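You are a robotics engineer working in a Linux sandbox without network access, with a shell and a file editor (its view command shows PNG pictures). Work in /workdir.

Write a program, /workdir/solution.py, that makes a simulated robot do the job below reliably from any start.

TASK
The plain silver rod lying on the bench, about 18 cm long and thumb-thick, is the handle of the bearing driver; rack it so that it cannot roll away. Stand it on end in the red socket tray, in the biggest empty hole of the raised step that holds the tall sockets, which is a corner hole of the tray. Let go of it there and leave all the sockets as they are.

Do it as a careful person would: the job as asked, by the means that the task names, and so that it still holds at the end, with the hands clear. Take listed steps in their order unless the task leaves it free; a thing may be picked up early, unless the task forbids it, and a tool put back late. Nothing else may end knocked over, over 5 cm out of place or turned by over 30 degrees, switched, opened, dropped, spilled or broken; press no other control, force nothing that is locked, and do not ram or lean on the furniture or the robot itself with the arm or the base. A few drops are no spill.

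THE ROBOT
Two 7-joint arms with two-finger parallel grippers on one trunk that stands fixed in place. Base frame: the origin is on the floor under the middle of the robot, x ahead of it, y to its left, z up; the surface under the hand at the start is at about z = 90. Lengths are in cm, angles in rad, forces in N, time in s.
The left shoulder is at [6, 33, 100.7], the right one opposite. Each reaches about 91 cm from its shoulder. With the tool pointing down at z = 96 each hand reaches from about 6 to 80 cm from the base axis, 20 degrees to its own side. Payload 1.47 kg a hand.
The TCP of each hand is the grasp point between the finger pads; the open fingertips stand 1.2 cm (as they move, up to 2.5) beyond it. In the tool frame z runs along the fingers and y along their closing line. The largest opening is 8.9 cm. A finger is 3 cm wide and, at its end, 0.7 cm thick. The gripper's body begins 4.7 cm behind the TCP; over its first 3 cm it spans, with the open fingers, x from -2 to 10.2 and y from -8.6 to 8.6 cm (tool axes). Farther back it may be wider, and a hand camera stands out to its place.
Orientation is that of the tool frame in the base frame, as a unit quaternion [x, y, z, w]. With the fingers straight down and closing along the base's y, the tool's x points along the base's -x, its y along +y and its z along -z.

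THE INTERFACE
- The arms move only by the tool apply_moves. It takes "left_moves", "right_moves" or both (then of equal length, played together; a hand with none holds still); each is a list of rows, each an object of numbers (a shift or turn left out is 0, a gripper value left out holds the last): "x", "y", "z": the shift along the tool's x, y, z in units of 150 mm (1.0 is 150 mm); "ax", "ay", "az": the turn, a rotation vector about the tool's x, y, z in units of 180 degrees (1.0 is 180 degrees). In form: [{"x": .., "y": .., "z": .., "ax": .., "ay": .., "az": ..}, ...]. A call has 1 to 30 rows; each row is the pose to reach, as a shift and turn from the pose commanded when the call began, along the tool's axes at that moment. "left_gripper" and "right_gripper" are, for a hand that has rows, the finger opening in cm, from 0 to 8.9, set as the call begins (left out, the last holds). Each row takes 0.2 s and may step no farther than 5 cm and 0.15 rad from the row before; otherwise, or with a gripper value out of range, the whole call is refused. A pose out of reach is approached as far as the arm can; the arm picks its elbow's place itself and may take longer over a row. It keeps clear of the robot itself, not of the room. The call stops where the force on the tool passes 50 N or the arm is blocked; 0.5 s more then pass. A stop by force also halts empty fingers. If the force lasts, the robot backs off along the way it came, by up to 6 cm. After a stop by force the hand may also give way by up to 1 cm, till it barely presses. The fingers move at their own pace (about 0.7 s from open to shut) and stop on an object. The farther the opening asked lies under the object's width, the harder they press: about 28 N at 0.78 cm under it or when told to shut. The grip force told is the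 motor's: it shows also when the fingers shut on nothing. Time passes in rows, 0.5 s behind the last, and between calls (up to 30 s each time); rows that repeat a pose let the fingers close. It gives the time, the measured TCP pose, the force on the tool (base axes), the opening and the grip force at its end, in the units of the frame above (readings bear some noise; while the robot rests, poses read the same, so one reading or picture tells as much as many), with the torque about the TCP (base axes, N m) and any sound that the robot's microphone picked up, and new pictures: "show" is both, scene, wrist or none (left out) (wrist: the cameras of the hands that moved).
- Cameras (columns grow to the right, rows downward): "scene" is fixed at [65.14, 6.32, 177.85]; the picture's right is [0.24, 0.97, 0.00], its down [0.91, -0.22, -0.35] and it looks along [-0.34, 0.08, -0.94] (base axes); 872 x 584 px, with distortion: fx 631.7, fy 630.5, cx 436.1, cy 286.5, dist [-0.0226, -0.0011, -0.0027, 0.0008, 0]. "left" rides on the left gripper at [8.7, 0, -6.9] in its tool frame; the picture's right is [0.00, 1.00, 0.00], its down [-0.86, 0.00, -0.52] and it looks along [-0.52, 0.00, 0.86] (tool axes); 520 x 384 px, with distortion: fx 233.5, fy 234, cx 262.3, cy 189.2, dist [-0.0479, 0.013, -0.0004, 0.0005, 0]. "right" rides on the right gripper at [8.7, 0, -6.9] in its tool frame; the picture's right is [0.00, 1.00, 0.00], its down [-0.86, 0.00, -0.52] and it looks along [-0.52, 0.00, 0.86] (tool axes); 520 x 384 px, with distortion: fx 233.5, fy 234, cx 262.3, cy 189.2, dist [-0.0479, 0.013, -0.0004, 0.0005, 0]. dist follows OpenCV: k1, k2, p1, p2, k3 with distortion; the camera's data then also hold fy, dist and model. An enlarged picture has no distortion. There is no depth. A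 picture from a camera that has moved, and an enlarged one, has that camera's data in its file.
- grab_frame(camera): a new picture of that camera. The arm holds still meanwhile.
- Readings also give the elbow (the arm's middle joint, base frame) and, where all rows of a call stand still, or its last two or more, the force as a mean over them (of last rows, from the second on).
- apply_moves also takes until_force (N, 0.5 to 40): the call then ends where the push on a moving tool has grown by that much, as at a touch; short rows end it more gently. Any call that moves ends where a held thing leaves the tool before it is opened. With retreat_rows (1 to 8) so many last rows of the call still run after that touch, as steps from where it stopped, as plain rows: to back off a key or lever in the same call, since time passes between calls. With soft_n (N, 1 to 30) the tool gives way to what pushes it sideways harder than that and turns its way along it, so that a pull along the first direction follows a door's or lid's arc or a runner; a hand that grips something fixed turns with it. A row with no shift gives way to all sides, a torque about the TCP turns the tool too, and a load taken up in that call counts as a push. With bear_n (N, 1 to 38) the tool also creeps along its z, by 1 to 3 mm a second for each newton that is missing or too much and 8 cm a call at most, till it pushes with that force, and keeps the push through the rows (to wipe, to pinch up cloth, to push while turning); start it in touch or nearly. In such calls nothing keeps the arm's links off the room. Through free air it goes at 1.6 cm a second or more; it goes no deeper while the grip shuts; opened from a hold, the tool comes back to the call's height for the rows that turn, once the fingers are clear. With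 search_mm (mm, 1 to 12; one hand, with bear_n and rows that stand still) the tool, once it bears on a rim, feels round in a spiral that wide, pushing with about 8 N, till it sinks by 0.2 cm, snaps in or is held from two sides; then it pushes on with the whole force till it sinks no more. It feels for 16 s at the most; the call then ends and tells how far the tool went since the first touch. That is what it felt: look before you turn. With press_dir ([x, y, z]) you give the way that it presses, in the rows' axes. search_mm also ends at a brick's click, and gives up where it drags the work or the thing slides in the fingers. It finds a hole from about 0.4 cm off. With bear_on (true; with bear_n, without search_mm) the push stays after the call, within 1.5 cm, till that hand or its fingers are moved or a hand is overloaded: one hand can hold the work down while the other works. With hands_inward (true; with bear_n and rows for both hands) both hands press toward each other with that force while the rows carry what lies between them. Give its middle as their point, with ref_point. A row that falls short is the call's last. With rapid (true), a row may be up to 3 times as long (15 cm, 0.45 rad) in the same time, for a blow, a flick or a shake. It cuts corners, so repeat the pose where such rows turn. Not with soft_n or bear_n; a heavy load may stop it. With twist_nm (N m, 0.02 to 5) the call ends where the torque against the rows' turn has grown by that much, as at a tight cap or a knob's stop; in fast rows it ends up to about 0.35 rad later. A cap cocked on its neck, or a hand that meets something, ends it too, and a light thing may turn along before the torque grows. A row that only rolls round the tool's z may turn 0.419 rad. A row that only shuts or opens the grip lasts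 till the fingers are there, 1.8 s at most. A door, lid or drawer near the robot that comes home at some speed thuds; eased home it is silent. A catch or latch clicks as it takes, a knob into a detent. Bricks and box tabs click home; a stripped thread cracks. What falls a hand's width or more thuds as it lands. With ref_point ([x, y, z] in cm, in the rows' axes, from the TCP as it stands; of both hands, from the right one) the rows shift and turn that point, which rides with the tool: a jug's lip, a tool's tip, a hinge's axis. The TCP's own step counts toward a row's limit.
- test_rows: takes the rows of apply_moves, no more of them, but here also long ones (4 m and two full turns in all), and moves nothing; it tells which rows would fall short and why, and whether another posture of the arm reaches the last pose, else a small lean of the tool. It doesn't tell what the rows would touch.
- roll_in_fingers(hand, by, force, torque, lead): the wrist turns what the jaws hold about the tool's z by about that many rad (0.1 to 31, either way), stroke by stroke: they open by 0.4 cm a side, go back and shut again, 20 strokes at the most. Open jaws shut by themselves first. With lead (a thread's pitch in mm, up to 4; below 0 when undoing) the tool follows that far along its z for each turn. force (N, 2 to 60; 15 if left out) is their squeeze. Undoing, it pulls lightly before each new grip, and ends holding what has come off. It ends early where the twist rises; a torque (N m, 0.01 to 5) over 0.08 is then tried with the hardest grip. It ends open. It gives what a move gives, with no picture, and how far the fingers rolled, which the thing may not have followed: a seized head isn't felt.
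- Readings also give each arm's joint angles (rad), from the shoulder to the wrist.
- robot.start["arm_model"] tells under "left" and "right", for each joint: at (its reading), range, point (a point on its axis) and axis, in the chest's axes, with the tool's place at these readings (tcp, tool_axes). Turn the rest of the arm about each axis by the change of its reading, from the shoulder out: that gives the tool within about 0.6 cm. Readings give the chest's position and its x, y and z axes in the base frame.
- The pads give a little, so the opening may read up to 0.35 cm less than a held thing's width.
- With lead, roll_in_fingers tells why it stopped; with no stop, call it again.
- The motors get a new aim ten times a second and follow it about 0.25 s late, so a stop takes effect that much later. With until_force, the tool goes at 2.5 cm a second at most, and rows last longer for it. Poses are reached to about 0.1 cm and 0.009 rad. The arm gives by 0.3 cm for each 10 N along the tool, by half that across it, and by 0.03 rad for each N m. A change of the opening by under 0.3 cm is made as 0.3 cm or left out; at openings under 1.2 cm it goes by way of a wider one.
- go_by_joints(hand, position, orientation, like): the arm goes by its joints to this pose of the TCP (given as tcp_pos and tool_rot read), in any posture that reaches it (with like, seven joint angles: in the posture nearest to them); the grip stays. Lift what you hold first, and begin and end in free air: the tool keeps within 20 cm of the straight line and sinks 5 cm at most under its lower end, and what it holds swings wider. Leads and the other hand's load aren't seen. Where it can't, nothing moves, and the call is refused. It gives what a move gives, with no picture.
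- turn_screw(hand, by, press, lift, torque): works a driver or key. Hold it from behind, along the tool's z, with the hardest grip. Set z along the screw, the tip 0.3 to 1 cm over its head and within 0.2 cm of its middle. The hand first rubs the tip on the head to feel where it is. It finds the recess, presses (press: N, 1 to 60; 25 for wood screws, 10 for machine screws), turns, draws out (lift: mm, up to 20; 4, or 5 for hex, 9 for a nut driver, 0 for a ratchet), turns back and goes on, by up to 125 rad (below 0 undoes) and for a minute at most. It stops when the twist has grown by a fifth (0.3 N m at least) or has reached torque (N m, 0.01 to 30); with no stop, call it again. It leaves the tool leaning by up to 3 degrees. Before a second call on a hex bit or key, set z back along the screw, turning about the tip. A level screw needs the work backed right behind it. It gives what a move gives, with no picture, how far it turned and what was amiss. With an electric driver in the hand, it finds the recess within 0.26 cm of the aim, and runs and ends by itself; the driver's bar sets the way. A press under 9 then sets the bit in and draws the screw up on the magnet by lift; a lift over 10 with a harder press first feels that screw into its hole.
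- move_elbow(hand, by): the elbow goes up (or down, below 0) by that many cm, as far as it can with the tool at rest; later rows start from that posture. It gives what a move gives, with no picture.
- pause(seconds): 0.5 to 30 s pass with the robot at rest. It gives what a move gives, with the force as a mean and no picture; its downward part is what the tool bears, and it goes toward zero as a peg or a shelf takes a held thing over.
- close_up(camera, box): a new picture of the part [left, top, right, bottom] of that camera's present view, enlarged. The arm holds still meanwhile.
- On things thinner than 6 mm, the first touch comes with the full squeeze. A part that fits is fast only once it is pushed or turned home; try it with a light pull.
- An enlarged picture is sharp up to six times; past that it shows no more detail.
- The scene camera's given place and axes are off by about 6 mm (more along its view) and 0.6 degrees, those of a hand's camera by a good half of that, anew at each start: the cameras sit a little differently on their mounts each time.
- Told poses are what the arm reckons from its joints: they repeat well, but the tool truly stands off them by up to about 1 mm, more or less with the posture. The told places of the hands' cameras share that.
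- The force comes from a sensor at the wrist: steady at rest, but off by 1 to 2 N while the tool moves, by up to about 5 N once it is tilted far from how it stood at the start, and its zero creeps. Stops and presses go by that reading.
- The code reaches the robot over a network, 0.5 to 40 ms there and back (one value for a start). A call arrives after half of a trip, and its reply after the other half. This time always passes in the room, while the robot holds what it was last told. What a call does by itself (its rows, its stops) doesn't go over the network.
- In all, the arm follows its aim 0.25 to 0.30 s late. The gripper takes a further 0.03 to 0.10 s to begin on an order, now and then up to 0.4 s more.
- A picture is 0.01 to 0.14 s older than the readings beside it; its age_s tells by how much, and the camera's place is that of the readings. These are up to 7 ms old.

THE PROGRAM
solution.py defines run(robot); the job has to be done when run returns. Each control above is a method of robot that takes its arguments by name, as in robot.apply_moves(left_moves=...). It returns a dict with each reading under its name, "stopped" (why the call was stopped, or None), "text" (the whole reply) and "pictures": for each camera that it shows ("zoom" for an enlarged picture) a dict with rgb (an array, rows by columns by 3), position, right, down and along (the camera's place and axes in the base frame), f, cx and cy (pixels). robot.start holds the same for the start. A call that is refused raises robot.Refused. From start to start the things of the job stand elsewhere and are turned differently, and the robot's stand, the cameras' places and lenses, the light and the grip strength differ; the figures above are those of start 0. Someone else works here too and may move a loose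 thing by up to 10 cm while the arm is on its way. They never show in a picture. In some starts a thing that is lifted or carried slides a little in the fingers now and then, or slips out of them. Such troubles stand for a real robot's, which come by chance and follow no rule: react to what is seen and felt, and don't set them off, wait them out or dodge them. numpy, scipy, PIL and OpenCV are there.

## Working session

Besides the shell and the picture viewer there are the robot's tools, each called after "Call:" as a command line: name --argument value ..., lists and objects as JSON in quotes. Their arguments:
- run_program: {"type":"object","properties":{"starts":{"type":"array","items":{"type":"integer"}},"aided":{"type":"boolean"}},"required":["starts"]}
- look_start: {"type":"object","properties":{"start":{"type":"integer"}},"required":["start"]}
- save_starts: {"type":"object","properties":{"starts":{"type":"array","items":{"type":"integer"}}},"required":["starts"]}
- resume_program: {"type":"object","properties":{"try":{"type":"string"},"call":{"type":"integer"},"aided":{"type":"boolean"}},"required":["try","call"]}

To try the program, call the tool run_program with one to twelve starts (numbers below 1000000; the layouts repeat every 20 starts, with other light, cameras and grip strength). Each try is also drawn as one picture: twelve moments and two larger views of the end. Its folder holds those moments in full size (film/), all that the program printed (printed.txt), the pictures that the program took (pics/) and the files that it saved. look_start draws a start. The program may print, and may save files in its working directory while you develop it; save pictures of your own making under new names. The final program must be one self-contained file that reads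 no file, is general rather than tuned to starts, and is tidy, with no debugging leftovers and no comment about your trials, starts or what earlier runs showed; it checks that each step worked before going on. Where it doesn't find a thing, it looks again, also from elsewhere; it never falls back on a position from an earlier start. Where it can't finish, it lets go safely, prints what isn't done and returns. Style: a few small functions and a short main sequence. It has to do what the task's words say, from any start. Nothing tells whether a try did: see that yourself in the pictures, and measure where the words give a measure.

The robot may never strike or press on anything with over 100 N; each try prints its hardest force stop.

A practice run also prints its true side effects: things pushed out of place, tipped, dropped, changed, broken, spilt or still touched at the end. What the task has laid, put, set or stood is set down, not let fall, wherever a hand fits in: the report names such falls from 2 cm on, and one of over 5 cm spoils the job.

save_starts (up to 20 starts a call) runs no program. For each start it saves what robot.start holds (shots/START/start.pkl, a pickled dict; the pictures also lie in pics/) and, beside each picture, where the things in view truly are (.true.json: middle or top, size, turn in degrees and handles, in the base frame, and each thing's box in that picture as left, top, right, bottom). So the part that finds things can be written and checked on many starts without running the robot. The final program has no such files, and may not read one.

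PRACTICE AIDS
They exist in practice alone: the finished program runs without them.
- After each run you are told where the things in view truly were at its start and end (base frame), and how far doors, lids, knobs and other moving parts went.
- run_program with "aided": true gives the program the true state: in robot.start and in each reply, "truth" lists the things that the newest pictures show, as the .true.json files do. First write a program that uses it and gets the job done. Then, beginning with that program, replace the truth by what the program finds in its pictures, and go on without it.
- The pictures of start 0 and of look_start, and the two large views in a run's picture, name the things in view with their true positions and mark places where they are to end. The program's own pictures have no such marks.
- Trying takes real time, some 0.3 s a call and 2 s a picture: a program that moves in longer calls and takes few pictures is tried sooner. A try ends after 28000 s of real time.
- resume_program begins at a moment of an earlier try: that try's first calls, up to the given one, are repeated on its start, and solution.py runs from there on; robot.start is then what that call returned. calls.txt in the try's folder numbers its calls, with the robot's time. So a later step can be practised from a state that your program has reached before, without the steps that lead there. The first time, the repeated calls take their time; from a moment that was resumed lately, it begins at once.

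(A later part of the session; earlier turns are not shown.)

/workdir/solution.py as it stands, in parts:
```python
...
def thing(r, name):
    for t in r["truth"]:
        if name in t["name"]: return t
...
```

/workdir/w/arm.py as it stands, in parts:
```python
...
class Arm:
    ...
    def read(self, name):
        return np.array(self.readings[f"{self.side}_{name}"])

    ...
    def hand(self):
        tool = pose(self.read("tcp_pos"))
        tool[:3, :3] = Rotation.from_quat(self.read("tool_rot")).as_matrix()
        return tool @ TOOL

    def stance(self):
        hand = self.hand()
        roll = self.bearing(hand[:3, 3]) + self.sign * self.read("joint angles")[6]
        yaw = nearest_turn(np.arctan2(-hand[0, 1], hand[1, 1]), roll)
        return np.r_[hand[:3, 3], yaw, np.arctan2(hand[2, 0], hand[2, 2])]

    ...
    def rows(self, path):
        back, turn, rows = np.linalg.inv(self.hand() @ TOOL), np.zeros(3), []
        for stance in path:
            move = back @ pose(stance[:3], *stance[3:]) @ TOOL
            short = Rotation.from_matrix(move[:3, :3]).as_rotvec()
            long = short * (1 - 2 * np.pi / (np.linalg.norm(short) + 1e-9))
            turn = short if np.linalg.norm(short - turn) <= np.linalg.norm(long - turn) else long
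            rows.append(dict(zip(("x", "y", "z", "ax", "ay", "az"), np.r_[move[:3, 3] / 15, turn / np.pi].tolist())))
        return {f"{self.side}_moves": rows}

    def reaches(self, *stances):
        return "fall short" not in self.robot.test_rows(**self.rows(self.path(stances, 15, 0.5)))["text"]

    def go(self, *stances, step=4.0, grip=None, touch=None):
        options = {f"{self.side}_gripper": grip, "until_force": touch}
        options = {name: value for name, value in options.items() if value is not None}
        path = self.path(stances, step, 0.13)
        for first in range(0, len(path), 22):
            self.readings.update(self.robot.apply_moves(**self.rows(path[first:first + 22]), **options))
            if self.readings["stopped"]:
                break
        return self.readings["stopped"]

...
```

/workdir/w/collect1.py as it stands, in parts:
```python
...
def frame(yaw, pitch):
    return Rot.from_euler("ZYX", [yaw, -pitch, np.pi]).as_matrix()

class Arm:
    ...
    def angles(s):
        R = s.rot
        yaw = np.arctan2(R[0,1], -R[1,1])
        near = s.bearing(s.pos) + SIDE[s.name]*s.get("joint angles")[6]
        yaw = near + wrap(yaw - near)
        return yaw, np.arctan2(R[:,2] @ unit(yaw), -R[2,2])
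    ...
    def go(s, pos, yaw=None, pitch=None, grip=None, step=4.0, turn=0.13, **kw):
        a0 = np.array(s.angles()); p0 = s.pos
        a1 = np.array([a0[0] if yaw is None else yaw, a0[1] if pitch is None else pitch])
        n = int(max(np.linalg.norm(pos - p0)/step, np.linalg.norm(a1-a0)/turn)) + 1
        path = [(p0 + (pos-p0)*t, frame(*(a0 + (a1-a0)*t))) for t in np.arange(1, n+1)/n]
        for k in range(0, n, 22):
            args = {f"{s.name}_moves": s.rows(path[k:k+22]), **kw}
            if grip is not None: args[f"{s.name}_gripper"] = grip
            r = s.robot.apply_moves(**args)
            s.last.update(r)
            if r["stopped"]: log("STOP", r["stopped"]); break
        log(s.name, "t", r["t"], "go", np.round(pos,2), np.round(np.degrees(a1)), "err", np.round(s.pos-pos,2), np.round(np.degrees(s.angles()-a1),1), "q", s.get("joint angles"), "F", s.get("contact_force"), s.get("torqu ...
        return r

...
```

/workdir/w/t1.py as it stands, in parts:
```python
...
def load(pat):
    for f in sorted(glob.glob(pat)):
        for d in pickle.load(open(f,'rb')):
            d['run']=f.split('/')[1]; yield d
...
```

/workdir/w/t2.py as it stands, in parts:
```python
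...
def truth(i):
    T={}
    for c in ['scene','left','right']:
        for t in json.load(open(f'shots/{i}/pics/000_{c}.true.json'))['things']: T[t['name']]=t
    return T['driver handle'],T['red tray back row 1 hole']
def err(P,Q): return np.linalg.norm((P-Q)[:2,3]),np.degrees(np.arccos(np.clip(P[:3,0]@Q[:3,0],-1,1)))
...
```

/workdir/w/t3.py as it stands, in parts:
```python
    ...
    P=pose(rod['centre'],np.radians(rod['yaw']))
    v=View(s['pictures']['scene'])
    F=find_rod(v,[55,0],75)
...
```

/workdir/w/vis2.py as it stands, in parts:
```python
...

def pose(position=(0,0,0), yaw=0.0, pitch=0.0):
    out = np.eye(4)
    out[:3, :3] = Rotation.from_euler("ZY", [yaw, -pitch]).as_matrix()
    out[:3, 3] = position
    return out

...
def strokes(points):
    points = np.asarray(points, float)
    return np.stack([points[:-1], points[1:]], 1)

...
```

```bash
cd /workdir && cat > w/main.py <<'E'
"""Stands the silver driver handle on end in the big corner hole of the red socket tray.

Lengths are in cm, and a pose is a 4x4 matrix in the base frame.
Rod frame: origin in its middle, x toward the thin spigot. The flat end is its foot.
Tray frame: origin in the mouth of the goal hole, x along the raised step, y toward the low step.
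Hand frame: origin at the TCP, x toward the camera's side, z back along the fingers.
A stance is a hand's [x, y, z, yaw, pitch]; at pitch 0 the fingers point straight down.
"""
from contextlib import suppress

import cv2
import numpy as np
from scipy.spatial.transform import Rotation

BENCH = 90.0
OPEN = 5.5
ATTEMPTS = 14
UPRIGHT = np.pi / 2
UP = np.array([0.0, 0, 1])
RAISE = np.array([0.0, 0, 1, 0, 0])
HAND_TO_TOOL = np.diag([1.0, -1, -1, 1])
END_FOR_END = np.diag([-1.0, -1, 1, 1])
CELL = 0.3  # pixel size of the plan views in which things are searched

ROD_PROFILE = np.array([[-9.2, 1.19], [5.5, 1.19], [7.34, 0.845], [7.34, 0.47], [9.2, 0.47]])  # x, radius
TRAY_HEIGHT = 3.8
TRAY_HOLES = np.array([  # the empty ones: x, y, z, radius
    [0, 0, 0, 1.82], [3.82, 0, 0, 1.76], [7.48, -0.05, 0, 1.64], [10.8, -0.2, 0, 1.42],
    [-0.99, 3.87, -2.15, 0.88], [20.75, 3.46, -2.2, 1.48], [24.2, 3.27, -2.2, 1.7],
    [27.98, 3.19, -2.2, 1.79], [31.99, 2.94, -2.2, 1.87]])
TRAY_EDGES = np.array([
    [[-1.5, -2.42, 0], [11, -2.42, 0]], [[-2.06, -2, 0], [-2.06, 2, 0]],
    [[-2.08, 2.8, -2.25], [-2.08, 5.2, -2.25]], [[-1.5, 5.8, -3.35], [33, 5.8, -3.35]],
    [[34.1, 1, -2.3], [34.1, 5, -2.3]]])


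class Setback(Exception):
    """A step did not work, so the job has to be begun again."""


# ---------------------------------------------------------------- geometry

def pose(position=(0, 0, 0), yaw=0.0, pitch=0.0):
    out = np.eye(4)
    out[:3, :3] = Rotation.from_euler("ZY", [yaw, -pitch]).as_matrix()
    out[:3, 3] = position
    return out


def heading(yaw):
    return np.array([np.cos(yaw), np.sin(yaw), 0.0])


def unwrap(angle, near):
    return near + (angle - near + np.pi) % (2 * np.pi) - np.pi


def foot(rod):
    return rod[:3, 3] + ROD_PROFILE[0, 0] * rod[:3, 0]


def lying(rod):
    return pose([*rod[:2, 3], BENCH + ROD_PROFILE[0, 1]], np.arctan2(rod[1, 0], rod[0, 0]))


def stance_for(held, place, yaw, rise):
    """The stance that has the foot of a rod (held: its pose in the hand) at place, its axis rising by rise."""
    pitch = rise - np.arctan2(held[2, 0], held[0, 0])
    return np.r_[place - foot(pose(yaw=yaw, pitch=pitch) @ held), yaw, pitch]


# ---------------------------------------------------------------- seeing

def blur(image, sigma):
    return cv2.GaussianBlur(image, (0, 0), sigma)


class View:
    """An undistorted picture with its projection, its colour maps and its edges, coarse to fine."""

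    def __init__(self, reply):
        [picture] = reply["pictures"].values()
        lens = np.array([[picture["f"], 0, picture["cx"]], [0, picture.get("fy", picture["f"]), picture["cy"]], [0, 0, 1]])
        self.size = picture["rgb"].shape[1::-1]
        maps = cv2.initUndistortRectifyMap(lens, np.array(picture.get("dist", [0] * 5), float), None, lens, self.size, cv2.CV_32FC1)
        self.rgb = cv2.remap(picture["rgb"], *maps, cv2.INTER_LINEAR, borderMode=cv2.BORDER_REPLICATE).astype(np.float32)
        self.eye = np.array(picture["position"], float)
        axes = np.array([picture["right"], picture["down"], picture["along"]])
        self.projection = lens @ np.c_[axes, -axes @ self.eye]
        r, g, b = cv2.split(blur(self.rgb, 1.0))
        self.red = np.clip((r - np.maximum(g, 0.8 * b) - np.maximum(g - b, 0)) / (r + 20) * 6 - 0.6, 0, 1)
        self.blue = np.clip((b - np.maximum(r, g)) / (b + 20) * 6 - 0.6, 0, 1)
        self.edges = [self.edge_field(sigma) for sigma in (3.0, 1.6, 0.9)]

    def edge_field(self, sigma):
        """Edge directions as double-angle vectors, weighted by how far they stand out from their surroundings."""
        smooth = blur(np.log(self.rgb + 25), min(sigma, 1.2))
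        gx, gy = cv2.Sobel(smooth, -1, 1, 0, scale=1 / 8), cv2.Sobel(smooth, -1, 0, 1, scale=1 / 8)
        xx, yy, xy = (gx * gx).sum(2), (gy * gy).sum(2), (gx * gy).sum(2)
        size = np.sqrt(xx + yy) + 1e-9
        field = 2 * np.dstack([yy - xx, -2 * xy]) / (size * (size + 2 * blur(size, 3.0) + 0.01))[..., None]
        return blur(field, sigma) * sigma ** 0.5 if sigma > 1 else field

    def pixels(self, poses, points):
        p = (self.projection @ poses).astype(np.float32) @ np.c_[points, np.ones(len(points))].T.astype(np.float32)
        return (p[:, :2] / np.maximum(p[:, 2:], 0.01)).transpose(1, 0, 2)

    def support(self, field, poses, strokes):
        """For each pose, how well the strokes of an outline lie along edges."""
        start, end = self.pixels(poses, strokes[:, 0]), self.pixels(poses, strokes[:, 1])
        du, dv = end - start
        seen = cv2.remap(field, *(start + end) / 2, cv2.INTER_LINEAR)
        return ((seen[..., 0] * (du * du - dv * dv) + seen[..., 1] * 2 * du * dv) / (du * du + dv * dv + 1e-6)).mean(1)


def strokes_of(lines):
    return np.concatenate([np.stack([line[:-1], line[1:]], 1) for line in lines])


def rod_outline(eye):
    """The rod's flanks and rims as seen from eye, a point in its frame."""
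    distance, facing = np.hypot(eye[1], eye[2]), np.arctan2(eye[2], eye[1])

    def surface(x, radius, angle):
        return np.stack(np.broadcast_arrays(x, radius * np.cos(facing + angle), radius * np.sin(facing + angle)), -1)

    lines = []
    for (x0, r0), (x1, r1), count in zip(ROD_PROFILE[[0, 1, 3]], ROD_PROFILE[[1, 2, 4]], (17, 5, 6)):
        grazing = np.arccos(np.clip((r0 + (r1 - r0) / (x1 - x0) * (eye[0] - x0)) / distance, -0.9, 0.9))
        lines += [surface(np.linspace(x0, x1, count), np.linspace(r0, r1, count), side * grazing) for side in (1, -1)]
    base, shoulder, tip = ROD_PROFILE[[0, 2, 4]]
    lines += [surface(*rim, np.linspace(-1.3, 1.3, count)) for rim, count in ((base, 11), (shoulder, 9), (tip, 7))]
    if eye[0] > shoulder[0] + 0.5:
        lines += [surface(*shoulder, side * np.linspace(1.7, 2.45, 4)) for side in (1, -1)]
    if eye[0] > tip[0] + 0.5:
        lines.append(surface(*tip, np.pi + np.linspace(-1.3, 1.3, 7)))
    return strokes_of(lines)


def tray_outline():
    ring = np.array([heading(angle) for angle in np.linspace(0, 2 * np.pi, 17)])
    return strokes_of([hole[:3] + hole[3] * ring for hole in TRAY_HOLES] + [np.linspace(*edge, 9) for edge in TRAY_EDGES])


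def fit(view, strokes, fields, guess, spread, count):
    """(score, pose) of an outline's best match within spread of guess: shifts along x, y, z, turns about y, z."""
    rng, spread = np.random.default_rng(0), np.array(spread)
    trials = np.r_[np.zeros((1, 5)), rng.uniform(-1, 1, (count, 5)) * spread]
    jitter = np.minimum(spread / 2, [0.3, 0.2, 0.25, 0.03, 0.02])
    for level in (0, 0, 0, 0, 1, 1, 1, 2, 2, 2, 2):
        moves = np.tile(np.eye(4), (len(trials), 1, 1))
        moves[:, :3, 3] = trials[:, :3]
        moves[:, :3, :3] = Rotation.from_rotvec(np.insert(trials[:, 3:], 0, 0, axis=1)).as_matrix()
        scores = view.support(fields[level], guess @ moves, strokes)
        best = trials[np.argsort(-scores)[:24]]
        a, b, c = best[rng.integers(0, len(best), (3, 300))]
        shake = rng.normal(size=(300, 5)) * jitter * rng.random((300, 1)) + (b - c) * rng.choice([0, 0.4], (300, 1))
        trials, jitter = np.r_[best, np.clip(a + shake, -spread, spread)], jitter * 0.8
    return scores.max(), guess @ moves[scores.argmax()]


def fit_rod(view, guess, spread, count=3000):
    return fit(view, rod_outline(np.linalg.solve(guess, np.r_[view.eye, 1])), view.edges, guess, spread, count)


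def fit_tray(view, guess, spread, count=8000):
    near_red = cv2.dilate(view.red, np.ones((7, 7)))[..., None]
    return fit(view, tray_outline(), [field * near_red for field in view.edges], guess, spread, count)


def best_of(fits):
    return max(fits, key=lambda found: found[0], default=(0, None))


def search(view, image, rate, height, angles, reach=70):
    """The best few (rating, pose) that rate gives to plan views of the bench, turned by each of the angles."""
    cells = np.array([[CELL, 0, -reach], [0, CELL, -reach], [0, 0, 0], [0, 0, 1]])
    size, found, distinct = int(2 * reach / CELL), [], []
    for angle in np.radians(angles):
        grid = pose([55, 0, BENCH + height], angle) @ cells
        rating = rate(cv2.warpPerspective(image, view.projection @ grid, (size, size), flags=cv2.INTER_LINEAR | cv2.WARP_INVERSE_MAP))
        for _ in range(3):
            _, top, _, cell = cv2.minMaxLoc(rating)
            found.append((top, pose((grid @ [*cell, 1])[:3], angle)))
            cv2.circle(rating, cell, int(6 / CELL), -9, -1)
    for top, at in sorted(found, key=lambda entry: -entry[0]):
        if len(distinct) < 3 and all(np.linalg.norm((at - other)[:3, 3]) > 7 for _, other in distinct):
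            distinct.append((top, at))
    return distinct


def rate_streak(plan):
    """High on a bright, unpainted streak as long and wide as the rod."""
    light, paint = cv2.split(plan)
    patch = cv2.blur(light, (7, 3))
    ridge = np.clip(patch - np.maximum(np.roll(patch, 7, 0), np.roll(patch, -7, 0)), -0.3, 0.5)
    ridge[cv2.erode(light, np.ones((15, 3))) == 0] = 0
    beyond = np.maximum(cv2.blur(ridge, (11, 1)), 0)
    return cv2.blur(ridge, (57, 1)) - 0.3 * (np.roll(beyond, 40, 1) + np.roll(beyond, -40, 1)) - cv2.blur(paint, (57, 11))


def rate_red_box(plan):
    """High where red fills the tray's footprint and stays out of a margin round it."""
    def red_within(margin):
        size, anchor = (np.array([36, 8.2]) + 2 * margin) / CELL, (np.array([2, 2.4]) + margin) / CELL
        return cv2.boxFilter(plan, -1, size.astype(int), anchor=anchor.astype(int), normalize=False, borderType=cv2.BORDER_CONSTANT)
    return 2.5 * red_within(0) - 1.5 * red_within(2)


def find_tray(robot, camera):
    view = View(robot.grab_frame(camera=camera))
    spots = search(view, view.red - 0.1, rate_red_box, TRAY_HEIGHT - 1.3, range(0, 360, 4))
    score, tray = best_of(fit_tray(view, pose(1.3 * UP) @ spot, [3, 2.5, 0.3, 0, 0.09]) for _, spot in spots)
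    return tray if score > 0.3 else None


def find_rod(robot, camera):
    view, fits = View(robot.grab_frame(camera=camera)), []
    maps = np.dstack([np.log(blur(view.rgb, 0.8).min(2) + 20), view.red + view.blue])
    for streak, spot in search(view, maps, rate_streak, 1.5, range(0, 180, 3)):
        if streak > 0.27:
            corners = view.pixels(spot[None], [[x, y, 0] for x in (-12, 12) for y in (-6, 6)])[:, 0]
            box = np.clip([corners.min(1), corners.max(1)], 0, view.size).astype(int).ravel().tolist()
            close_up = View(robot.close_up(camera=camera, box=box))
            score, rod = best_of(fit_rod(close_up, lying(end), [2, 0.9, 0.3, 0, 0.07]) for end in (spot, spot @ END_FOR_END))
            fits.append((score + streak, lying(rod)))
    score, rod = best_of(fits)
    return rod if score > 0.76 else None


# ---------------------------------------------------------------- moving

class Arm:
    def __init__(self, robot, side, readings):
        self.robot, self.side, self.readings = robot, side, readings
        self.sign = 1 if side == "left" else -1
        self.shoulder = np.array([6.0, 33.0 * self.sign, 100.7])
        self.seat = None  # the rod's pose in the hand as it was taken
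        self.held = None  # and as it was last seen

    def read(self, name):
        return np.array(self.readings[f"{self.side}_{name}"])

    def bearing(self, point):
        return np.arctan2(point[1] - self.shoulder[1], point[0] - self.shoulder[0])

    def hand(self):
        tool = pose(self.read("tcp_pos"))
        tool[:3, :3] = Rotation.from_quat(self.read("tool_rot")).as_matrix()
        return tool @ HAND_TO_TOOL

    def rod(self):
        return self.hand() @ self.held

    def stance(self):
        """The present stance, its yaw counted the way the last joint is wound."""
        hand = self.hand()
        wound = self.bearing(hand[:3, 3]) + self.sign * self.read("joint angles")[6]
        return np.r_[hand[:3, 3], unwrap(np.arctan2(-hand[0, 1], hand[1, 1]), wound), np.arctan2(hand[2, 0], hand[2, 2])]

    def path(self, stances, step, turn):
        path = [self.stance()]
        for stance in stances:
            change = stance - path[-1]
            count = int(max(np.linalg.norm(change[:3]) / step, np.linalg.norm(change[3:]) / turn)) + 1
            path += list(np.linspace(path[-1], stance, count + 1)[1:])
        return path[1:]

    def moves(self, path):
        back, turn, rows = np.linalg.inv(self.hand() @ HAND_TO_TOOL), np.zeros(3), []
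        for stance in path:
            move = back @ pose(stance[:3], *stance[3:]) @ HAND_TO_TOOL
            short = Rotation.from_matrix(move[:3, :3]).as_rotvec()
            long = short * (1 - 2 * np.pi / (np.linalg.norm(short) + 1e-9))
            turn = short if np.linalg.norm(short - turn) <= np.linalg.norm(long - turn) else long
            rows.append(dict(zip(("x", "y", "z", "ax", "ay", "az"), np.r_[move[:3, 3] / 15, turn / np.pi].tolist())))
        return {f"{self.side}_moves": rows}

    def reaches(self, *stances):
        return "fall short" not in self.robot.test_rows(**self.moves(self.path(stances, 20, 0.6)))["text"]

    def go(self, *stances, step=4.0, touch=None):
        """Moves through the stances. With touch (N) it ends where it feels something; other stops are setbacks."""
        path, guard = self.path(stances, step, 0.125), {"until_force": touch} if touch else {}
        for first in range(0, len(path), 24):
            part = path[first:first + 24]
            self.readings.update(self.robot.apply_moves(**self.moves(part), **guard))
            if self.readings["stopped"] and touch:
                return
            if self.readings["stopped"] or np.abs(self.hand() - pose(part[-1][:3], *part[-1][3:])).max() > 0.9:
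                raise Setback(self.readings["stopped"] or "the hand fell short of its aim")

    def grip(self, width):
        self.readings.update(self.robot.apply_moves(**{f"{self.side}_moves": [{"x": 0}], f"{self.side}_gripper": width}))

    def holds(self):
        """Whether the fingers are shut on something, once they have come to rest."""
        for _ in range(4):
            self.readings.update(self.robot.pause(seconds=0.5))
            if self.read("gripper_force") > 10:
                break
        return 0.6 < self.read("gripper_width") < 2.9

    def look(self):
        return View(self.robot.grab_frame(camera=self.side))

    def park(self):
        place, here = np.array([32.0, 45.0 * self.sign, 120.0]), self.stance()
        if np.linalg.norm(here[:3] - place) > 2:
            self.grip(OPEN)
            self.go(here + max(116 - here[2], 0) * RAISE, np.r_[place, self.bearing(place), 0])


# ---------------------------------------------------------------- the job

def locate(robot, arms, find, name):
    """Looks for a thing with the scene camera and, failing that, with each hand's camera from above."""
    found = find(robot, "scene")
    for arm in arms:
        if found is None:
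            arm.go(np.array([45, 18 * arm.sign, 122, 0, 0.7]))
            found = find(robot, arm.side)
            arm.park()
    if found is None:
        raise Setback(f"the {name} is not to be seen")
    return found


def lookout(arm, tray):
    """Where the upright rod's foot waits, clear of the tray, so that the camera sees the hole past the fingers."""
    yaw = arm.bearing(tray[:3, 3])
    aside = heading(yaw + np.pi / 2)
    return tray[:3, 3] + UP - 10 * heading(yaw) - 9.5 * np.sign(aside @ tray[:3, 0]) * aside


def tipping(arm, held, tray):
    """Stances that tip the rod, its foot low over the bench, from a free spot off the tray's corner to the lookout."""
    yaw = arm.bearing(tray[:3, 3])
    places = np.linspace((tray @ [-14, 14, 0, 1])[:3] - 10 * heading(yaw), lookout(arm, tray), 5)
    return [stance_for(held, place, yaw, rise) for place, rise in zip(places, np.radians([15, 34, 53, 72, 90]))]


def fetching(grip, goal):
    """Stances that lift the rod and bring it to goal; it is swung round only there, where there is room."""
    return grip + 4 * RAISE, np.r_[goal[:3], np.clip(grip[3], goal[3] - 2.6, goal[3] + 2.6), goal[4]], goal


def gripping(arm, rod, near=None):
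    yaw = unwrap(np.arctan2(rod[1, 0], rod[0, 0]), arm.bearing(rod[:3, 3]) if near is None else near)
    return stance_for(arm.seat, foot(lying(rod)), yaw, 0)


def choose_arm(arms, rod, tray):
    """The arm for the best grip in reach. A hand that leans toward the spigot stays off the bench once it is tipped."""
    for lean in np.radians([15, 7, -5, -20]):
        for arm in sorted(arms, key=lambda arm: np.linalg.norm(arm.shoulder - rod[:3, 3])):
            arm.seat = np.linalg.inv(pose([1.0, 0, 1.75], pitch=-lean))
            grip = gripping(arm, rod)
            if arm.reaches(grip + [0, 0, 15, 0, 0.3], grip, *fetching(grip, tipping(arm, arm.seat, tray)[0])):
                return arm
    raise Setback("the rod is out of reach")


def close_in(arm, rod):
    """Brings the open fingers just over the rod; gives the grip's stance if the rod is there, spigot ahead."""
    grip = gripping(arm, rod)
    arm.go(grip + [0, 0, 15, 0, 0.3], grip + [0, 0, 8, 0, 0.3])
    _, rod = fit_rod(arm.look(), rod, [3, 3, 0.7, 0, 0.12], 12000)
    arm.go(gripping(arm, rod, grip[3]) + 3.5 * RAISE)
    view = arm.look()
    (score, rod), (reverse, _) = (fit_rod(view, lying(end), [1.5, 1, 0.9, 0.02, 0.06], 6000) for end in (rod, rod @ END_FOR_END))
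    return gripping(arm, rod, grip[3]) if score > max(0.44, reverse + 0.05) else None


def follow_rod(arm, play):
    """Looks where the rod sits in the hand: within play of where it was, unless it clearly has slid."""
    if not arm.holds():
        raise Setback("the rod is not in the hand")
    view, seat = arm.look(), arm.hand() @ arm.seat
    score, rod = fit_rod(view, arm.rod(), play * np.array([1, 0.3, 0.8, 0.08, 0.012]))
    other, moved = best_of(fit_rod(view, seat @ pose([-slide, 0, 0]), [1.2, 0.15, 0.8 + 0.3 * abs(slide), 0.35, 0.006])
                           for slide in range(-2, 9, 2))
    arm.held = np.linalg.solve(arm.hand(), moved if other > score + 0.08 else rod)
    return view


def has_slid(arm):
    return np.linalg.norm(foot(arm.held) - foot(arm.seat)) > 2


def pick(arms, rod, tray):
    """Takes the rod by its middle, with the spigot on the camera's side; gives the arm that holds it."""
    for guess in (rod, rod @ END_FOR_END):
        arm = choose_arm(arms, guess, tray)
        grip = close_in(arm, guess)
        if grip is not None:
            break
        arm.park()
    else:
        raise Setback("the rod is no longer where it was seen")
    arm.go(grip, touch=6)
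    if arm.stance()[2] > grip[2] + 0.6:
        raise Setback("something is under the fingers")
    arm.grip(0)
    _, rod = fit_rod(arm.look(), arm.hand() @ arm.seat, [1.3, 0.9, 0.9, 0.05, 0.012], 8000)
    arm.seat = arm.held = np.linalg.solve(arm.hand(), rod)
    follow_rod(arm, 0.5)
    if has_slid(arm):
        raise Setback("the rod is held off its middle")
    return arm


def upright_at(arm, place, tray):
    stance = stance_for(arm.held, place, arm.bearing(tray[:3, 3]), UPRIGHT)
    if not np.radians(50) < stance[4] < np.radians(88):
        raise Setback("the rod cannot be stood up from this grip")
    return stance


def bring_upright(arm, tray):
    way = tipping(arm, arm.held, tray)
    arm.go(*fetching(arm.stance(), way[0]), step=3)
    arm.go(*way[1:-1], upright_at(arm, lookout(arm, tray), tray), step=3)


def lift_foot(arm, tray):
    """The stance straight above the present one in which the foot clears the tray's raised step."""
    return arm.stance() + max(tray[2, 3] + 1 - foot(arm.rod())[2], 0) * RAISE


def regrip(arm, tray):
    """Stands the rod on the bench and takes it by its middle again."""
    standing = upright_at(arm, np.r_[foot(arm.rod())[:2], BENCH], tray)
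    arm.go(standing + 1.5 * RAISE, step=2)
    arm.go(standing - 1.5 * RAISE, step=0.5, touch=5)
    follow_rod(arm, 0.3)
    if arm.rod()[2, 0] > np.cos(0.07):
        place, arm.held = foot(arm.rod()), arm.seat
        arm.grip(3.6)
        arm.go(upright_at(arm, place, tray), step=2)
        arm.grip(0)


def lower_into_hole(arm, tray):
    """Feels the way over the hole, corrects by sight and lowers the rod; tells whether it stands on the hole's floor."""
    arm.go(upright_at(arm, tray[:3, 3] + UP, tray), step=2, touch=4)
    _, tray = fit_tray(follow_rod(arm, 0.15), tray, [0.5, 0.5, 0.4, 0.01, 0.015], 2000)
    if foot(arm.rod())[2] > tray[2, 3] + 0.2:
        above = upright_at(arm, tray[:3, 3] + UP, tray)
        arm.go(above, above - 5.5 * RAISE, step=0.5, touch=5)
        follow_rod(arm, 0.15)
    rod = np.linalg.solve(tray, arm.rod())
    return np.linalg.norm(foot(rod)[:2]) < 1.2 and foot(rod)[2] < -2.6 and rod[2, 0] > np.cos(0.1)


def insert(arm, tray):
    """Measures rod and hole in one picture, so that the camera's own error drops out, and puts the rod in."""
    for _ in range(10):
        view = follow_rod(arm, 0.5)
        score, tray = best_of([fit_tray(view, tray, [3.2, 3.2, 0.8, 0.02, 0.06]), fit_tray(view, tray, [11, 11, 0.8, 0.02, 0.5], 20000)])
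        if score < 0.3:
            raise Setback("the hand's camera does not show the tray")
        if not has_slid(arm) and np.linalg.norm(foot(arm.rod()) - lookout(arm, tray)) < 2 and lower_into_hole(arm, tray):
            return
        x, y, _ = foot(np.linalg.solve(tray, arm.rod()))
        if has_slid(arm) and (x < -3 or y > 6.8):
            regrip(arm, tray)
        arm.go(lift_foot(arm, tray), upright_at(arm, lookout(arm, tray), tray), step=3)
    raise Setback("the rod does not go into the hole")


def lay_down(arm, tray):
    """Lays the rod on the free spot beside the tray, if the hand still has it."""
    if arm.holds():
        way = tipping(arm, arm.held, tray)
        level = stance_for(arm.held, foot(pose(way[0][:3], *way[0][3:]) @ arm.held), way[0][3], 0.06)
        with suppress(Setback):
            arm.go(lift_foot(arm, tray), *[stance for stance in way[::-1] if stance[4] < arm.stance()[4] + 0.3], level, step=3)
    if arm.holds():
        arm.go(arm.stance() - 12 * RAISE, step=1, touch=6)


def release(arm):
    """Opens the hand, draws it back and checks that the rod stays standing."""
    rod, here = arm.rod(), arm.stance()
    arm.grip(OPEN)
    arm.go(here + np.r_[4 * UP - 9 * heading(here[3]), 0, 0], step=2)
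    if fit_rod(arm.look(), rod, [0.6, 0.8, 0.8, 0.1, 0.08], 6000)[0] < 0.36:
        raise Setback("the rod is not seen standing in the hole")


def rack_rod(robot, arms):
    tray = locate(robot, arms, find_tray, "red tray")
    rod = locate(robot, arms, find_rod, "rod")
    arm = pick(arms, rod, tray)
    try:
        bring_upright(arm, tray)
        insert(arm, tray)
    except (Setback, robot.Refused):
        lay_down(arm, tray)
        raise
    release(arm)


def clear_hands(robot, arms):
    for arm in sorted(arms, key=lambda arm: arm.stance()[2]):
        with suppress(Setback, robot.Refused):
            arm.park()


def run(robot):
    readings = dict(robot.start)
    arms = [Arm(robot, side, readings) for side in ("left", "right")]
    clear_hands(robot, arms)
    for _ in range(ATTEMPTS):
        try:
            rack_rod(robot, arms)
            print("Done: the rod stands in the corner hole of the red tray.")
            return
        except (Setback, robot.Refused) as reason:
            print(f"Setback: {reason}.")
        finally:
            clear_hands(robot, arms)
    print("Not done: the rod has not been stood in the red tray.")
E
cat > w/devtail.py <<'E'


# ======== development wrapper
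import pickle, sys, time
_LOG = open("log.txt", "w"); _DATA = []; _S = {"t": 0, "rod": None, "hole": None}
def _log(*a): print("%6.1f" % _S["t"], *a, file=_LOG, flush=True)
def _thing(r, name):
    for t in r.get("truth") or []:
        if name in t["name"]: return t
class _Proxy:
    def __init__(s, robot): s.r = robot; s.start = robot.start; s.Refused = robot.Refused; s.n = 0
    def __getattr__(s, name):
        def call(**kw):
            r = getattr(s.r, name)(**kw); s.n += 1; _S["t"] = r.get("t", _S["t"]); _S["n"] = s.n
            _S["rod"] = _thing(r, "handle") or _S["rod"]; _S["hole"] = _thing(r, "hole") or _S["hole"]
            side = "left" if "left_moves" in kw else "right"
            if name == "apply_moves":
                _log("#%d" % s.n, side, len(kw[side + "_moves"]), {k: v for k, v in kw.items() if "moves" not in k}, r[side + "_tcp_pos"], "F", r[side + "_contact_force"], "w", r[side + "_gripper_width"], r[side + "_gripper_force"], (r["stopped"] or "")[:70], _S["rod"] and _S["rod"]["centre"] or "", "SOUND " + r["text"][-150:] if "thud" in r["text"] else "")
            elif name == "test_rows": _log("#%d" % s.n, "test", side, r["text"][:150])
            elif name in ("grab_frame", "close_up"):
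                _log("#%d" % s.n, name, kw, _S["rod"] and (_S["rod"]["centre"], _S["rod"]["yaw"], _S["rod"]["tilt"]) or "")
                _DATA.append(dict(n=s.n, call=name, cam=kw["camera"], pictures=r["pictures"], rod=_thing(r, "handle"), hole=_thing(r, "hole"), fits=[], where=[sys._getframe(k).f_code.co_name for k in (1, 2, 3)]))
            return r
        return call
_fit = fit
def fit(view, strokes, fields, guess, spread, count):
    score, P = _fit(view, strokes, fields, guess, spread, count)
    kind = sys._getframe(1).f_code.co_name
    _DATA[-1]["fits"].append((kind, guess, np.array(spread), count, score, P))
    if not (kind == "fit_rod" and spread[0] == 1.2):
        _log("      ", kind, "%.2f" % score, np.round(P[:3, 3], 2), "yaw %.1f rise %.1f" % (np.degrees(np.arctan2(P[1, 0], P[0, 0])), np.degrees(np.arcsin(P[2, 0]))), "moved", np.round(np.linalg.solve(guess, P)[:3, 3], 2))
    return score, P
_follow = follow_rod
def follow_rod(arm, play):
    v = _follow(arm, play)
    _log("       follow", " ".join("%.2f" % f[4] for f in _DATA[-1]["fits"][-6:]), "held", np.round(arm.held[:3, 3], 2), "%.1f" % np.degrees(np.arcsin(arm.held[2, 0])), "foot", np.round(foot(arm.rod()), 2), "rise %.1f" % np.degrees(np.arcsin(min(arm.rod()[2, 0], 1))))
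    _DATA[-1].update(hand=arm.hand(), held=arm.held, seat=arm.seat)
    return v
_search = search
def search(*a, **k):
    out = _search(*a, **k); _log("       search", [(round(t, 2), np.round(p[:2, 3]).tolist()) for t, p in out]); return out
_print = print
def print(*a, **k):
    _print(*a, **k)
    if "file" not in k: _log("PRINT", *a)
_run = run
def run(robot):
    try: _run(_Proxy(robot))
    finally: pickle.dump(_DATA, open("data.pkl", "wb"))
E
cat > w/t9.py <<'E'
import sys,json,pickle,glob,time; sys.path.insert(0,'w')
from main import *
import main
def truth(i):
    T={}
    for c in ['scene','left','right']:
        for t in json.load(open(f'shots/{i}/pics/000_{c}.true.json'))['things']: T[t['name']]=t
    return T['driver handle'],T['red tray back row 1 hole']
def both(v,rod,hole):
    maps = np.dstack([np.log(blur(v.rgb, 0.8).min(2) + 20), v.red + v.blue])
    S=search(v,maps,rate_streak,1.5,range(0,180,3))
    out=' '.join('%.2f%s'%(t,'*' if rod and np.linalg.norm(p[:2,3]-rod['centre'][:2])<3.5 else ' ') for t,p in S)
    spots = search(v, v.red - 0.1, rate_red_box, TRAY_HEIGHT - 1.3, range(0, 360, 4))
    F=[fit_tray(v, pose(1.3 * UP) @ spot, [3, 2.5, 0.3, 0, 0.09]) for _, spot in spots]
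    return out+' T '+' '.join('%.2f(%.1f)'%(s,np.linalg.norm(P[:2,3]-hole['top'][:2])) for s,P in F)
if __name__=='__main__':
  for i in range(40):
    s=pickle.load(open(f'shots/{i}/start.pkl','rb')); rod,hole=truth(i)
    print(i,both(View({'pictures':{'s':s['pictures']['scene']}}),rod,hole),end='\n' if i%2 else ' | ')
  for f in sorted(glob.glob('runs/009_*/data.pkl')):
    for d in pickle.load(open(f,'rb')):
        if d['tag']=='survey': print(f[9:16],d['arm'],both(View({'pictures':{'s':d['pic']}}),d['rod'],d['hole']))
E
python w/t9.py
```

```text
0 0.43* 0.40  0.28  T 0.75(1.6) 0.38(32.1) 0.38(28.5) | 1 0.49* 0.24  0.19  T 0.44(31.8) 0.74(0.4) 0.16(42.6)
2 0.47* 0.22  0.21  T 0.35(32.0) 0.59(0.7) 0.17(36.0) | 3 0.47* 0.25  0.24  T 0.44(1.5) 0.30(33.2) 0.10(9.9)
4 0.47* 0.44  0.39  T 0.66(0.8) 0.40(32.3) 0.29(28.6) | 5 0.48* 0.28  0.23  T 0.51(0.8) 0.35(32.8) 0.16(10.5)
6 0.43* 0.23  0.22  T 0.47(1.1) 0.34(32.8) 0.15(21.2) | 7 0.48* 0.26  0.25  T 0.40(0.7) 0.26(32.1) 0.10(11.1)
8 0.50* 0.25  0.24  T 0.59(0.7) 0.50(32.2) 0.13(6.4) | 9 0.50* 0.27  0.22  T 0.85(1.0) 0.38(31.8) 0.24(8.3)
10 0.49* 0.29  0.29  T 0.36(1.2) 0.22(33.0) 0.09(10.2) | 11 0.48* 0.33  0.28  T 0.36(1.3) 0.21(33.5) 0.07(15.4)
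12 0.49* 0.34  0.21  T 0.84(0.6) 0.45(31.6) 0.32(4.2) | 13 0.50* 0.28  0.26  T 0.41(31.5) 0.81(2.1) 0.32(27.8)
14 0.49* 0.31  0.28  T 0.54(1.3) 0.34(32.5) 0.38(5.1) | 15 0.49* 0.43  0.34  T 0.74(2.1) 0.33(30.7) 0.24(9.4)
16 0.49* 0.30  0.28  T 0.75(1.2) 0.44(31.0) 0.48(3.7) | 17 0.48* 0.25  0.22  T 0.62(0.1) 0.43(31.8) 0.43(28.0)
18 0.48* 0.46  0.25  T 0.48(1.9) 0.37(33.5) 0.15(8.9) | 19 0.50* 0.25  0.18  T 0.49(0.6) 0.34(32.1) 0.16(20.7)
20 0.49* 0.31  0.30  T 0.62(31.6) 0.70(0.4) 0.27(4.0) | 21 0.50* 0.30  0.28  T 0.81(0.5) 0.40(30.9) 0.25(4.8)
22 0.45* 0.22  0.22  T 0.80(0.6) 0.38(32.0) 0.22(3.8) | 23 0.49* 0.42  0.30  T 0.56(0.7) 0.45(31.7) 0.31(3.8)
24 0.45* 0.35  0.30  T 0.35(33.0) 0.60(1.0) 0.40(4.2) | 25 0.48* 0.27  0.22  T 0.38(30.2) 0.86(0.9) 0.24(8.3)
26 0.48* 0.28  0.24  T 0.59(2.4) 0.47(33.3) 0.21(6.5) | 27 0.48* 0.31  0.26  T 0.57(1.3) 0.33(30.8) 0.19(9.0)
28 0.50* 0.35  0.27  T 0.54(0.8) 0.42(31.8) 0.31(3.7) | 29 0.50* 0.46  0.38  T 0.36(32.0) 0.70(1.2) 0.38(2.7)
30 0.50* 0.39  0.33  T 0.65(1.0) 0.35(31.9) 0.44(4.2) | 31 0.50* 0.28  0.18  T 0.49(1.2) 0.34(33.2) 0.15(25.6)
32 0.49* 0.34  0.33  T 0.36(30.5) 0.79(1.0) 0.49(3.1) | 33 0.50* 0.39  0.28  T 0.49(0.6) 0.35(31.6) 0.15(20.1)
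34 0.44* 0.26  0.24  T 0.36(31.7) 0.77(1.0) 0.18(7.4) | 35 0.47* 0.39  0.34  T 0.58(0.9) 0.34(32.4) 0.24(7.4)
36 0.50* 0.26  0.24  T 0.57(0.5) 0.41(33.5) 0.17(15.1) | 37 0.50* 0.29  0.25  T 0.80(0.5) 0.41(31.0) 0.52(3.4)
38 0.49* 0.26  0.24  T 0.42(31.3) 0.68(0.4) 0.47(3.6) | 39 0.50* 0.32  0.32  T 0.73(1.3) 0.44(31.6) 0.24(7.5)
start10 right 0.50* 0.48  0.34  T 0.44(0.4) 0.33(33.9) 0.21(6.6)
start15 right 0.41* 0.38  0.35  T 0.64(0.3) 0.48(33.4) 0.14(6.7)
start18 right 0.48* 0.35  0.35  T 0.67(0.7) 0.46(32.5) 0.16(5.6)
start19 left 0.48* 0.36  0.35  T 0.61(0.1) 0.35(31.3) 0.20(35.9)
start31 right 0.48* 0.35  0.33  T 0.48(0.4) 0.22(30.2) 0.15(18.4)
start38 right 0.47* 0.34  0.30  T 0.58(0.2) 0.43(33.2) 0.15(7.5)
start4/ right 0.43  0.35  0.33  T 0.59(0.7) 0.43(33.8) 0.17(41.9)
start6/ right 0.50* 0.39  0.35  T 0.61(0.4) 0.36(33.3) 0.13(4.3)
```

```bash
cd /workdir && cat > w/t10.py <<'E'
import sys; sys.path.insert(0,'w')
from t9 import *
FL=pose([32,2.94,0],np.pi)
rng=np.random.default_rng(0)
def test(v,hole,sp):
    T=pose(np.array(hole['top'])+3.4*UP,np.radians(75))
    return '%.2f/%.2f'%(fit_tray(v,T,sp)[0],fit_tray(v,T@FL,sp)[0])
for sp in ([3,2.5,2,0.01,.09],):
  print(sp,' '.join('%d:'%i+test(View({'pictures':{'s':pickle.load(open(f'shots/{i}/start.pkl','rb'))['pictures']['scene']}}),truth(i)[1],sp) for i in range(40)))
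  for f in sorted(glob.glob('runs/009_*/data.pkl')):
    print(f[9:16],[d['tag']+' '+test(View({'pictures':{'s':d['pic']}}),d['hole'],sp) for d in pickle.load(open(f,'rb')) if d['tag'] in('scene','trayzoom','survey')])
ims=[]
for i in (20,8,26,23):
    v=View({'pictures':{'s':pickle.load(open(f'shots/{i}/start.pkl','rb'))['pictures']['scene']}})
    T=pose(np.array(truth(i)[1]['top'])+3.4*UP,np.radians(75))
    row=[]
    for G in (T,T@FL):
        s,P=fit_tray(v,G,sp)
        cells=np.array([[.06,0,-5],[0,-.06,9],[0,0,0],[0,0,1]]); M=v.projection@T@cells
        im=cv2.warpPerspective(v.rgb,M,(720,240),flags=cv2.INTER_LINEAR|cv2.WARP_INVERSE_MAP)[...,::-1].astype(np.uint8).copy()
        uv=v.pixels(P[None],tray_outline().mean(1))[:,0]; q=np.linalg.solve(M,np.r_[uv,np.ones((1,uv.shape[1]))]); 
        for a,b in (q[:2]/q[2]).T: cv2.circle(im,(int(a),int(b)),1,(0,255,0),-1)
        row.append(im)
    ims.append(np.hstack(row))
cv2.imwrite('w/a.png',np.vstack(ims))
E
python w/t10.py
```

```text
[3, 2.5, 2, 0.01, 0.09] 0:0.80/0.50 1:0.78/0.53 2:0.78/0.43 3:0.46/0.30 4:0.72/0.44 5:0.63/0.40 6:0.52/0.36 7:0.40/0.26 8:0.62/0.50 9:0.85/0.42 10:0.36/0.22 11:0.39/0.24 12:0.86/0.58 13:0.82/0.52 14:0.85/0.43 15:0.74/0.37 16:0.85/0.47 17:0.81/0.49 18:0.50/0.37 19:0.54/0.34 20:0.83/0.63 21:0.85/0.47 22:0.84/0.50 23:0.84/0.52 24:0.76/0.44 25:0.86/0.43 26:0.84/0.53 27:0.59/0.41 28:0.86/0.45 29:0.73/0.37 30:0.77/0.39 31:0.60/0.35 32:0.80/0.47 33:0.54/0.35 34:0.82/0.46 35:0.73/0.42 36:0.68/0.42 37:0.82/0.49 38:0.84/0.53 39:0.75/0.54
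start10 ['scene 0.35/0.22', 'trayzoom 0.33/0.21', 'survey 0.52/0.33']
start15 ['scene 0.75/0.37', 'trayzoom 0.65/0.29', 'survey 0.67/0.48']
start18 ['scene 0.47/0.36', 'trayzoom 0.42/0.31', 'survey 0.70/0.47']
start19 ['scene 0.54/0.35', 'trayzoom 0.46/0.30', 'survey 0.69/0.36']
start31 ['scene 0.60/0.35', 'trayzoom 0.50/0.31', 'survey 0.47/0.33']
start38 ['scene 0.84/0.53', 'trayzoom 0.56/0.33', 'survey 0.66/0.46']
start4/ ['scene 0.73/0.44', 'trayzoom 0.62/0.29', 'survey 0.64/0.44']
start6/ ['scene 0.52/0.36', 'trayzoom 0.42/0.27', 'survey 0.64/0.44']
```

View /workdir/w/a.png

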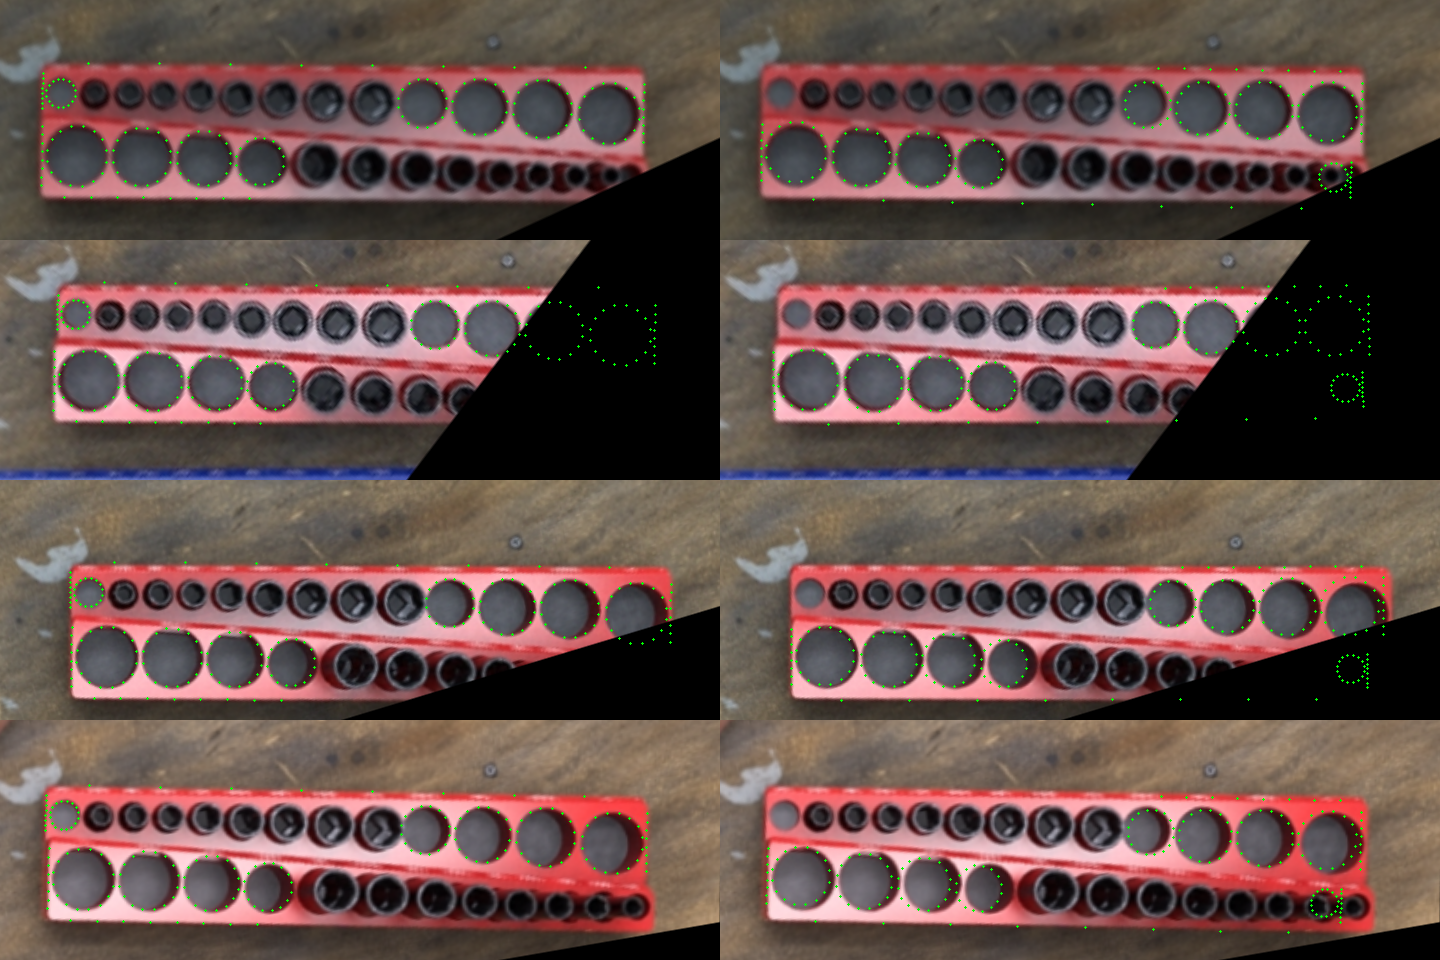

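```bash
cd /workdir && python - <<'E'
s=open('w/main.py').read()
s=s.replace('''def lying(rod):
    return pose([*rod[:2, 3], BENCH + ROD_PROFILE[0, 1]], np.arctan2(rod[1, 0], rod[0, 0]))
''','''def lying(thing, height=ROD_PROFILE[0, 1]):
    """The pose made level, at that height over the bench."""
    return pose([*thing[:2, 3], BENCH + height], np.arctan2(thing[1, 0], thing[0, 0]))
''')
s=s.replace('''fit_tray(view, pose(1.3 * UP) @ spot, [3, 2.5, 0.3, 0, 0.09]) for _, spot in spots)
    return tray if''','''fit_tray(view, lying(spot, TRAY_HEIGHT), [3, 2.5, 2, 0.01, 0.09], 16000) for _, spot in spots)
    return lying(tray, TRAY_HEIGHT) if''')
open('w/main.py','w').write(s)
E
cat w/main.py w/devtail.py > solution.py
```

```text
(no output)
```

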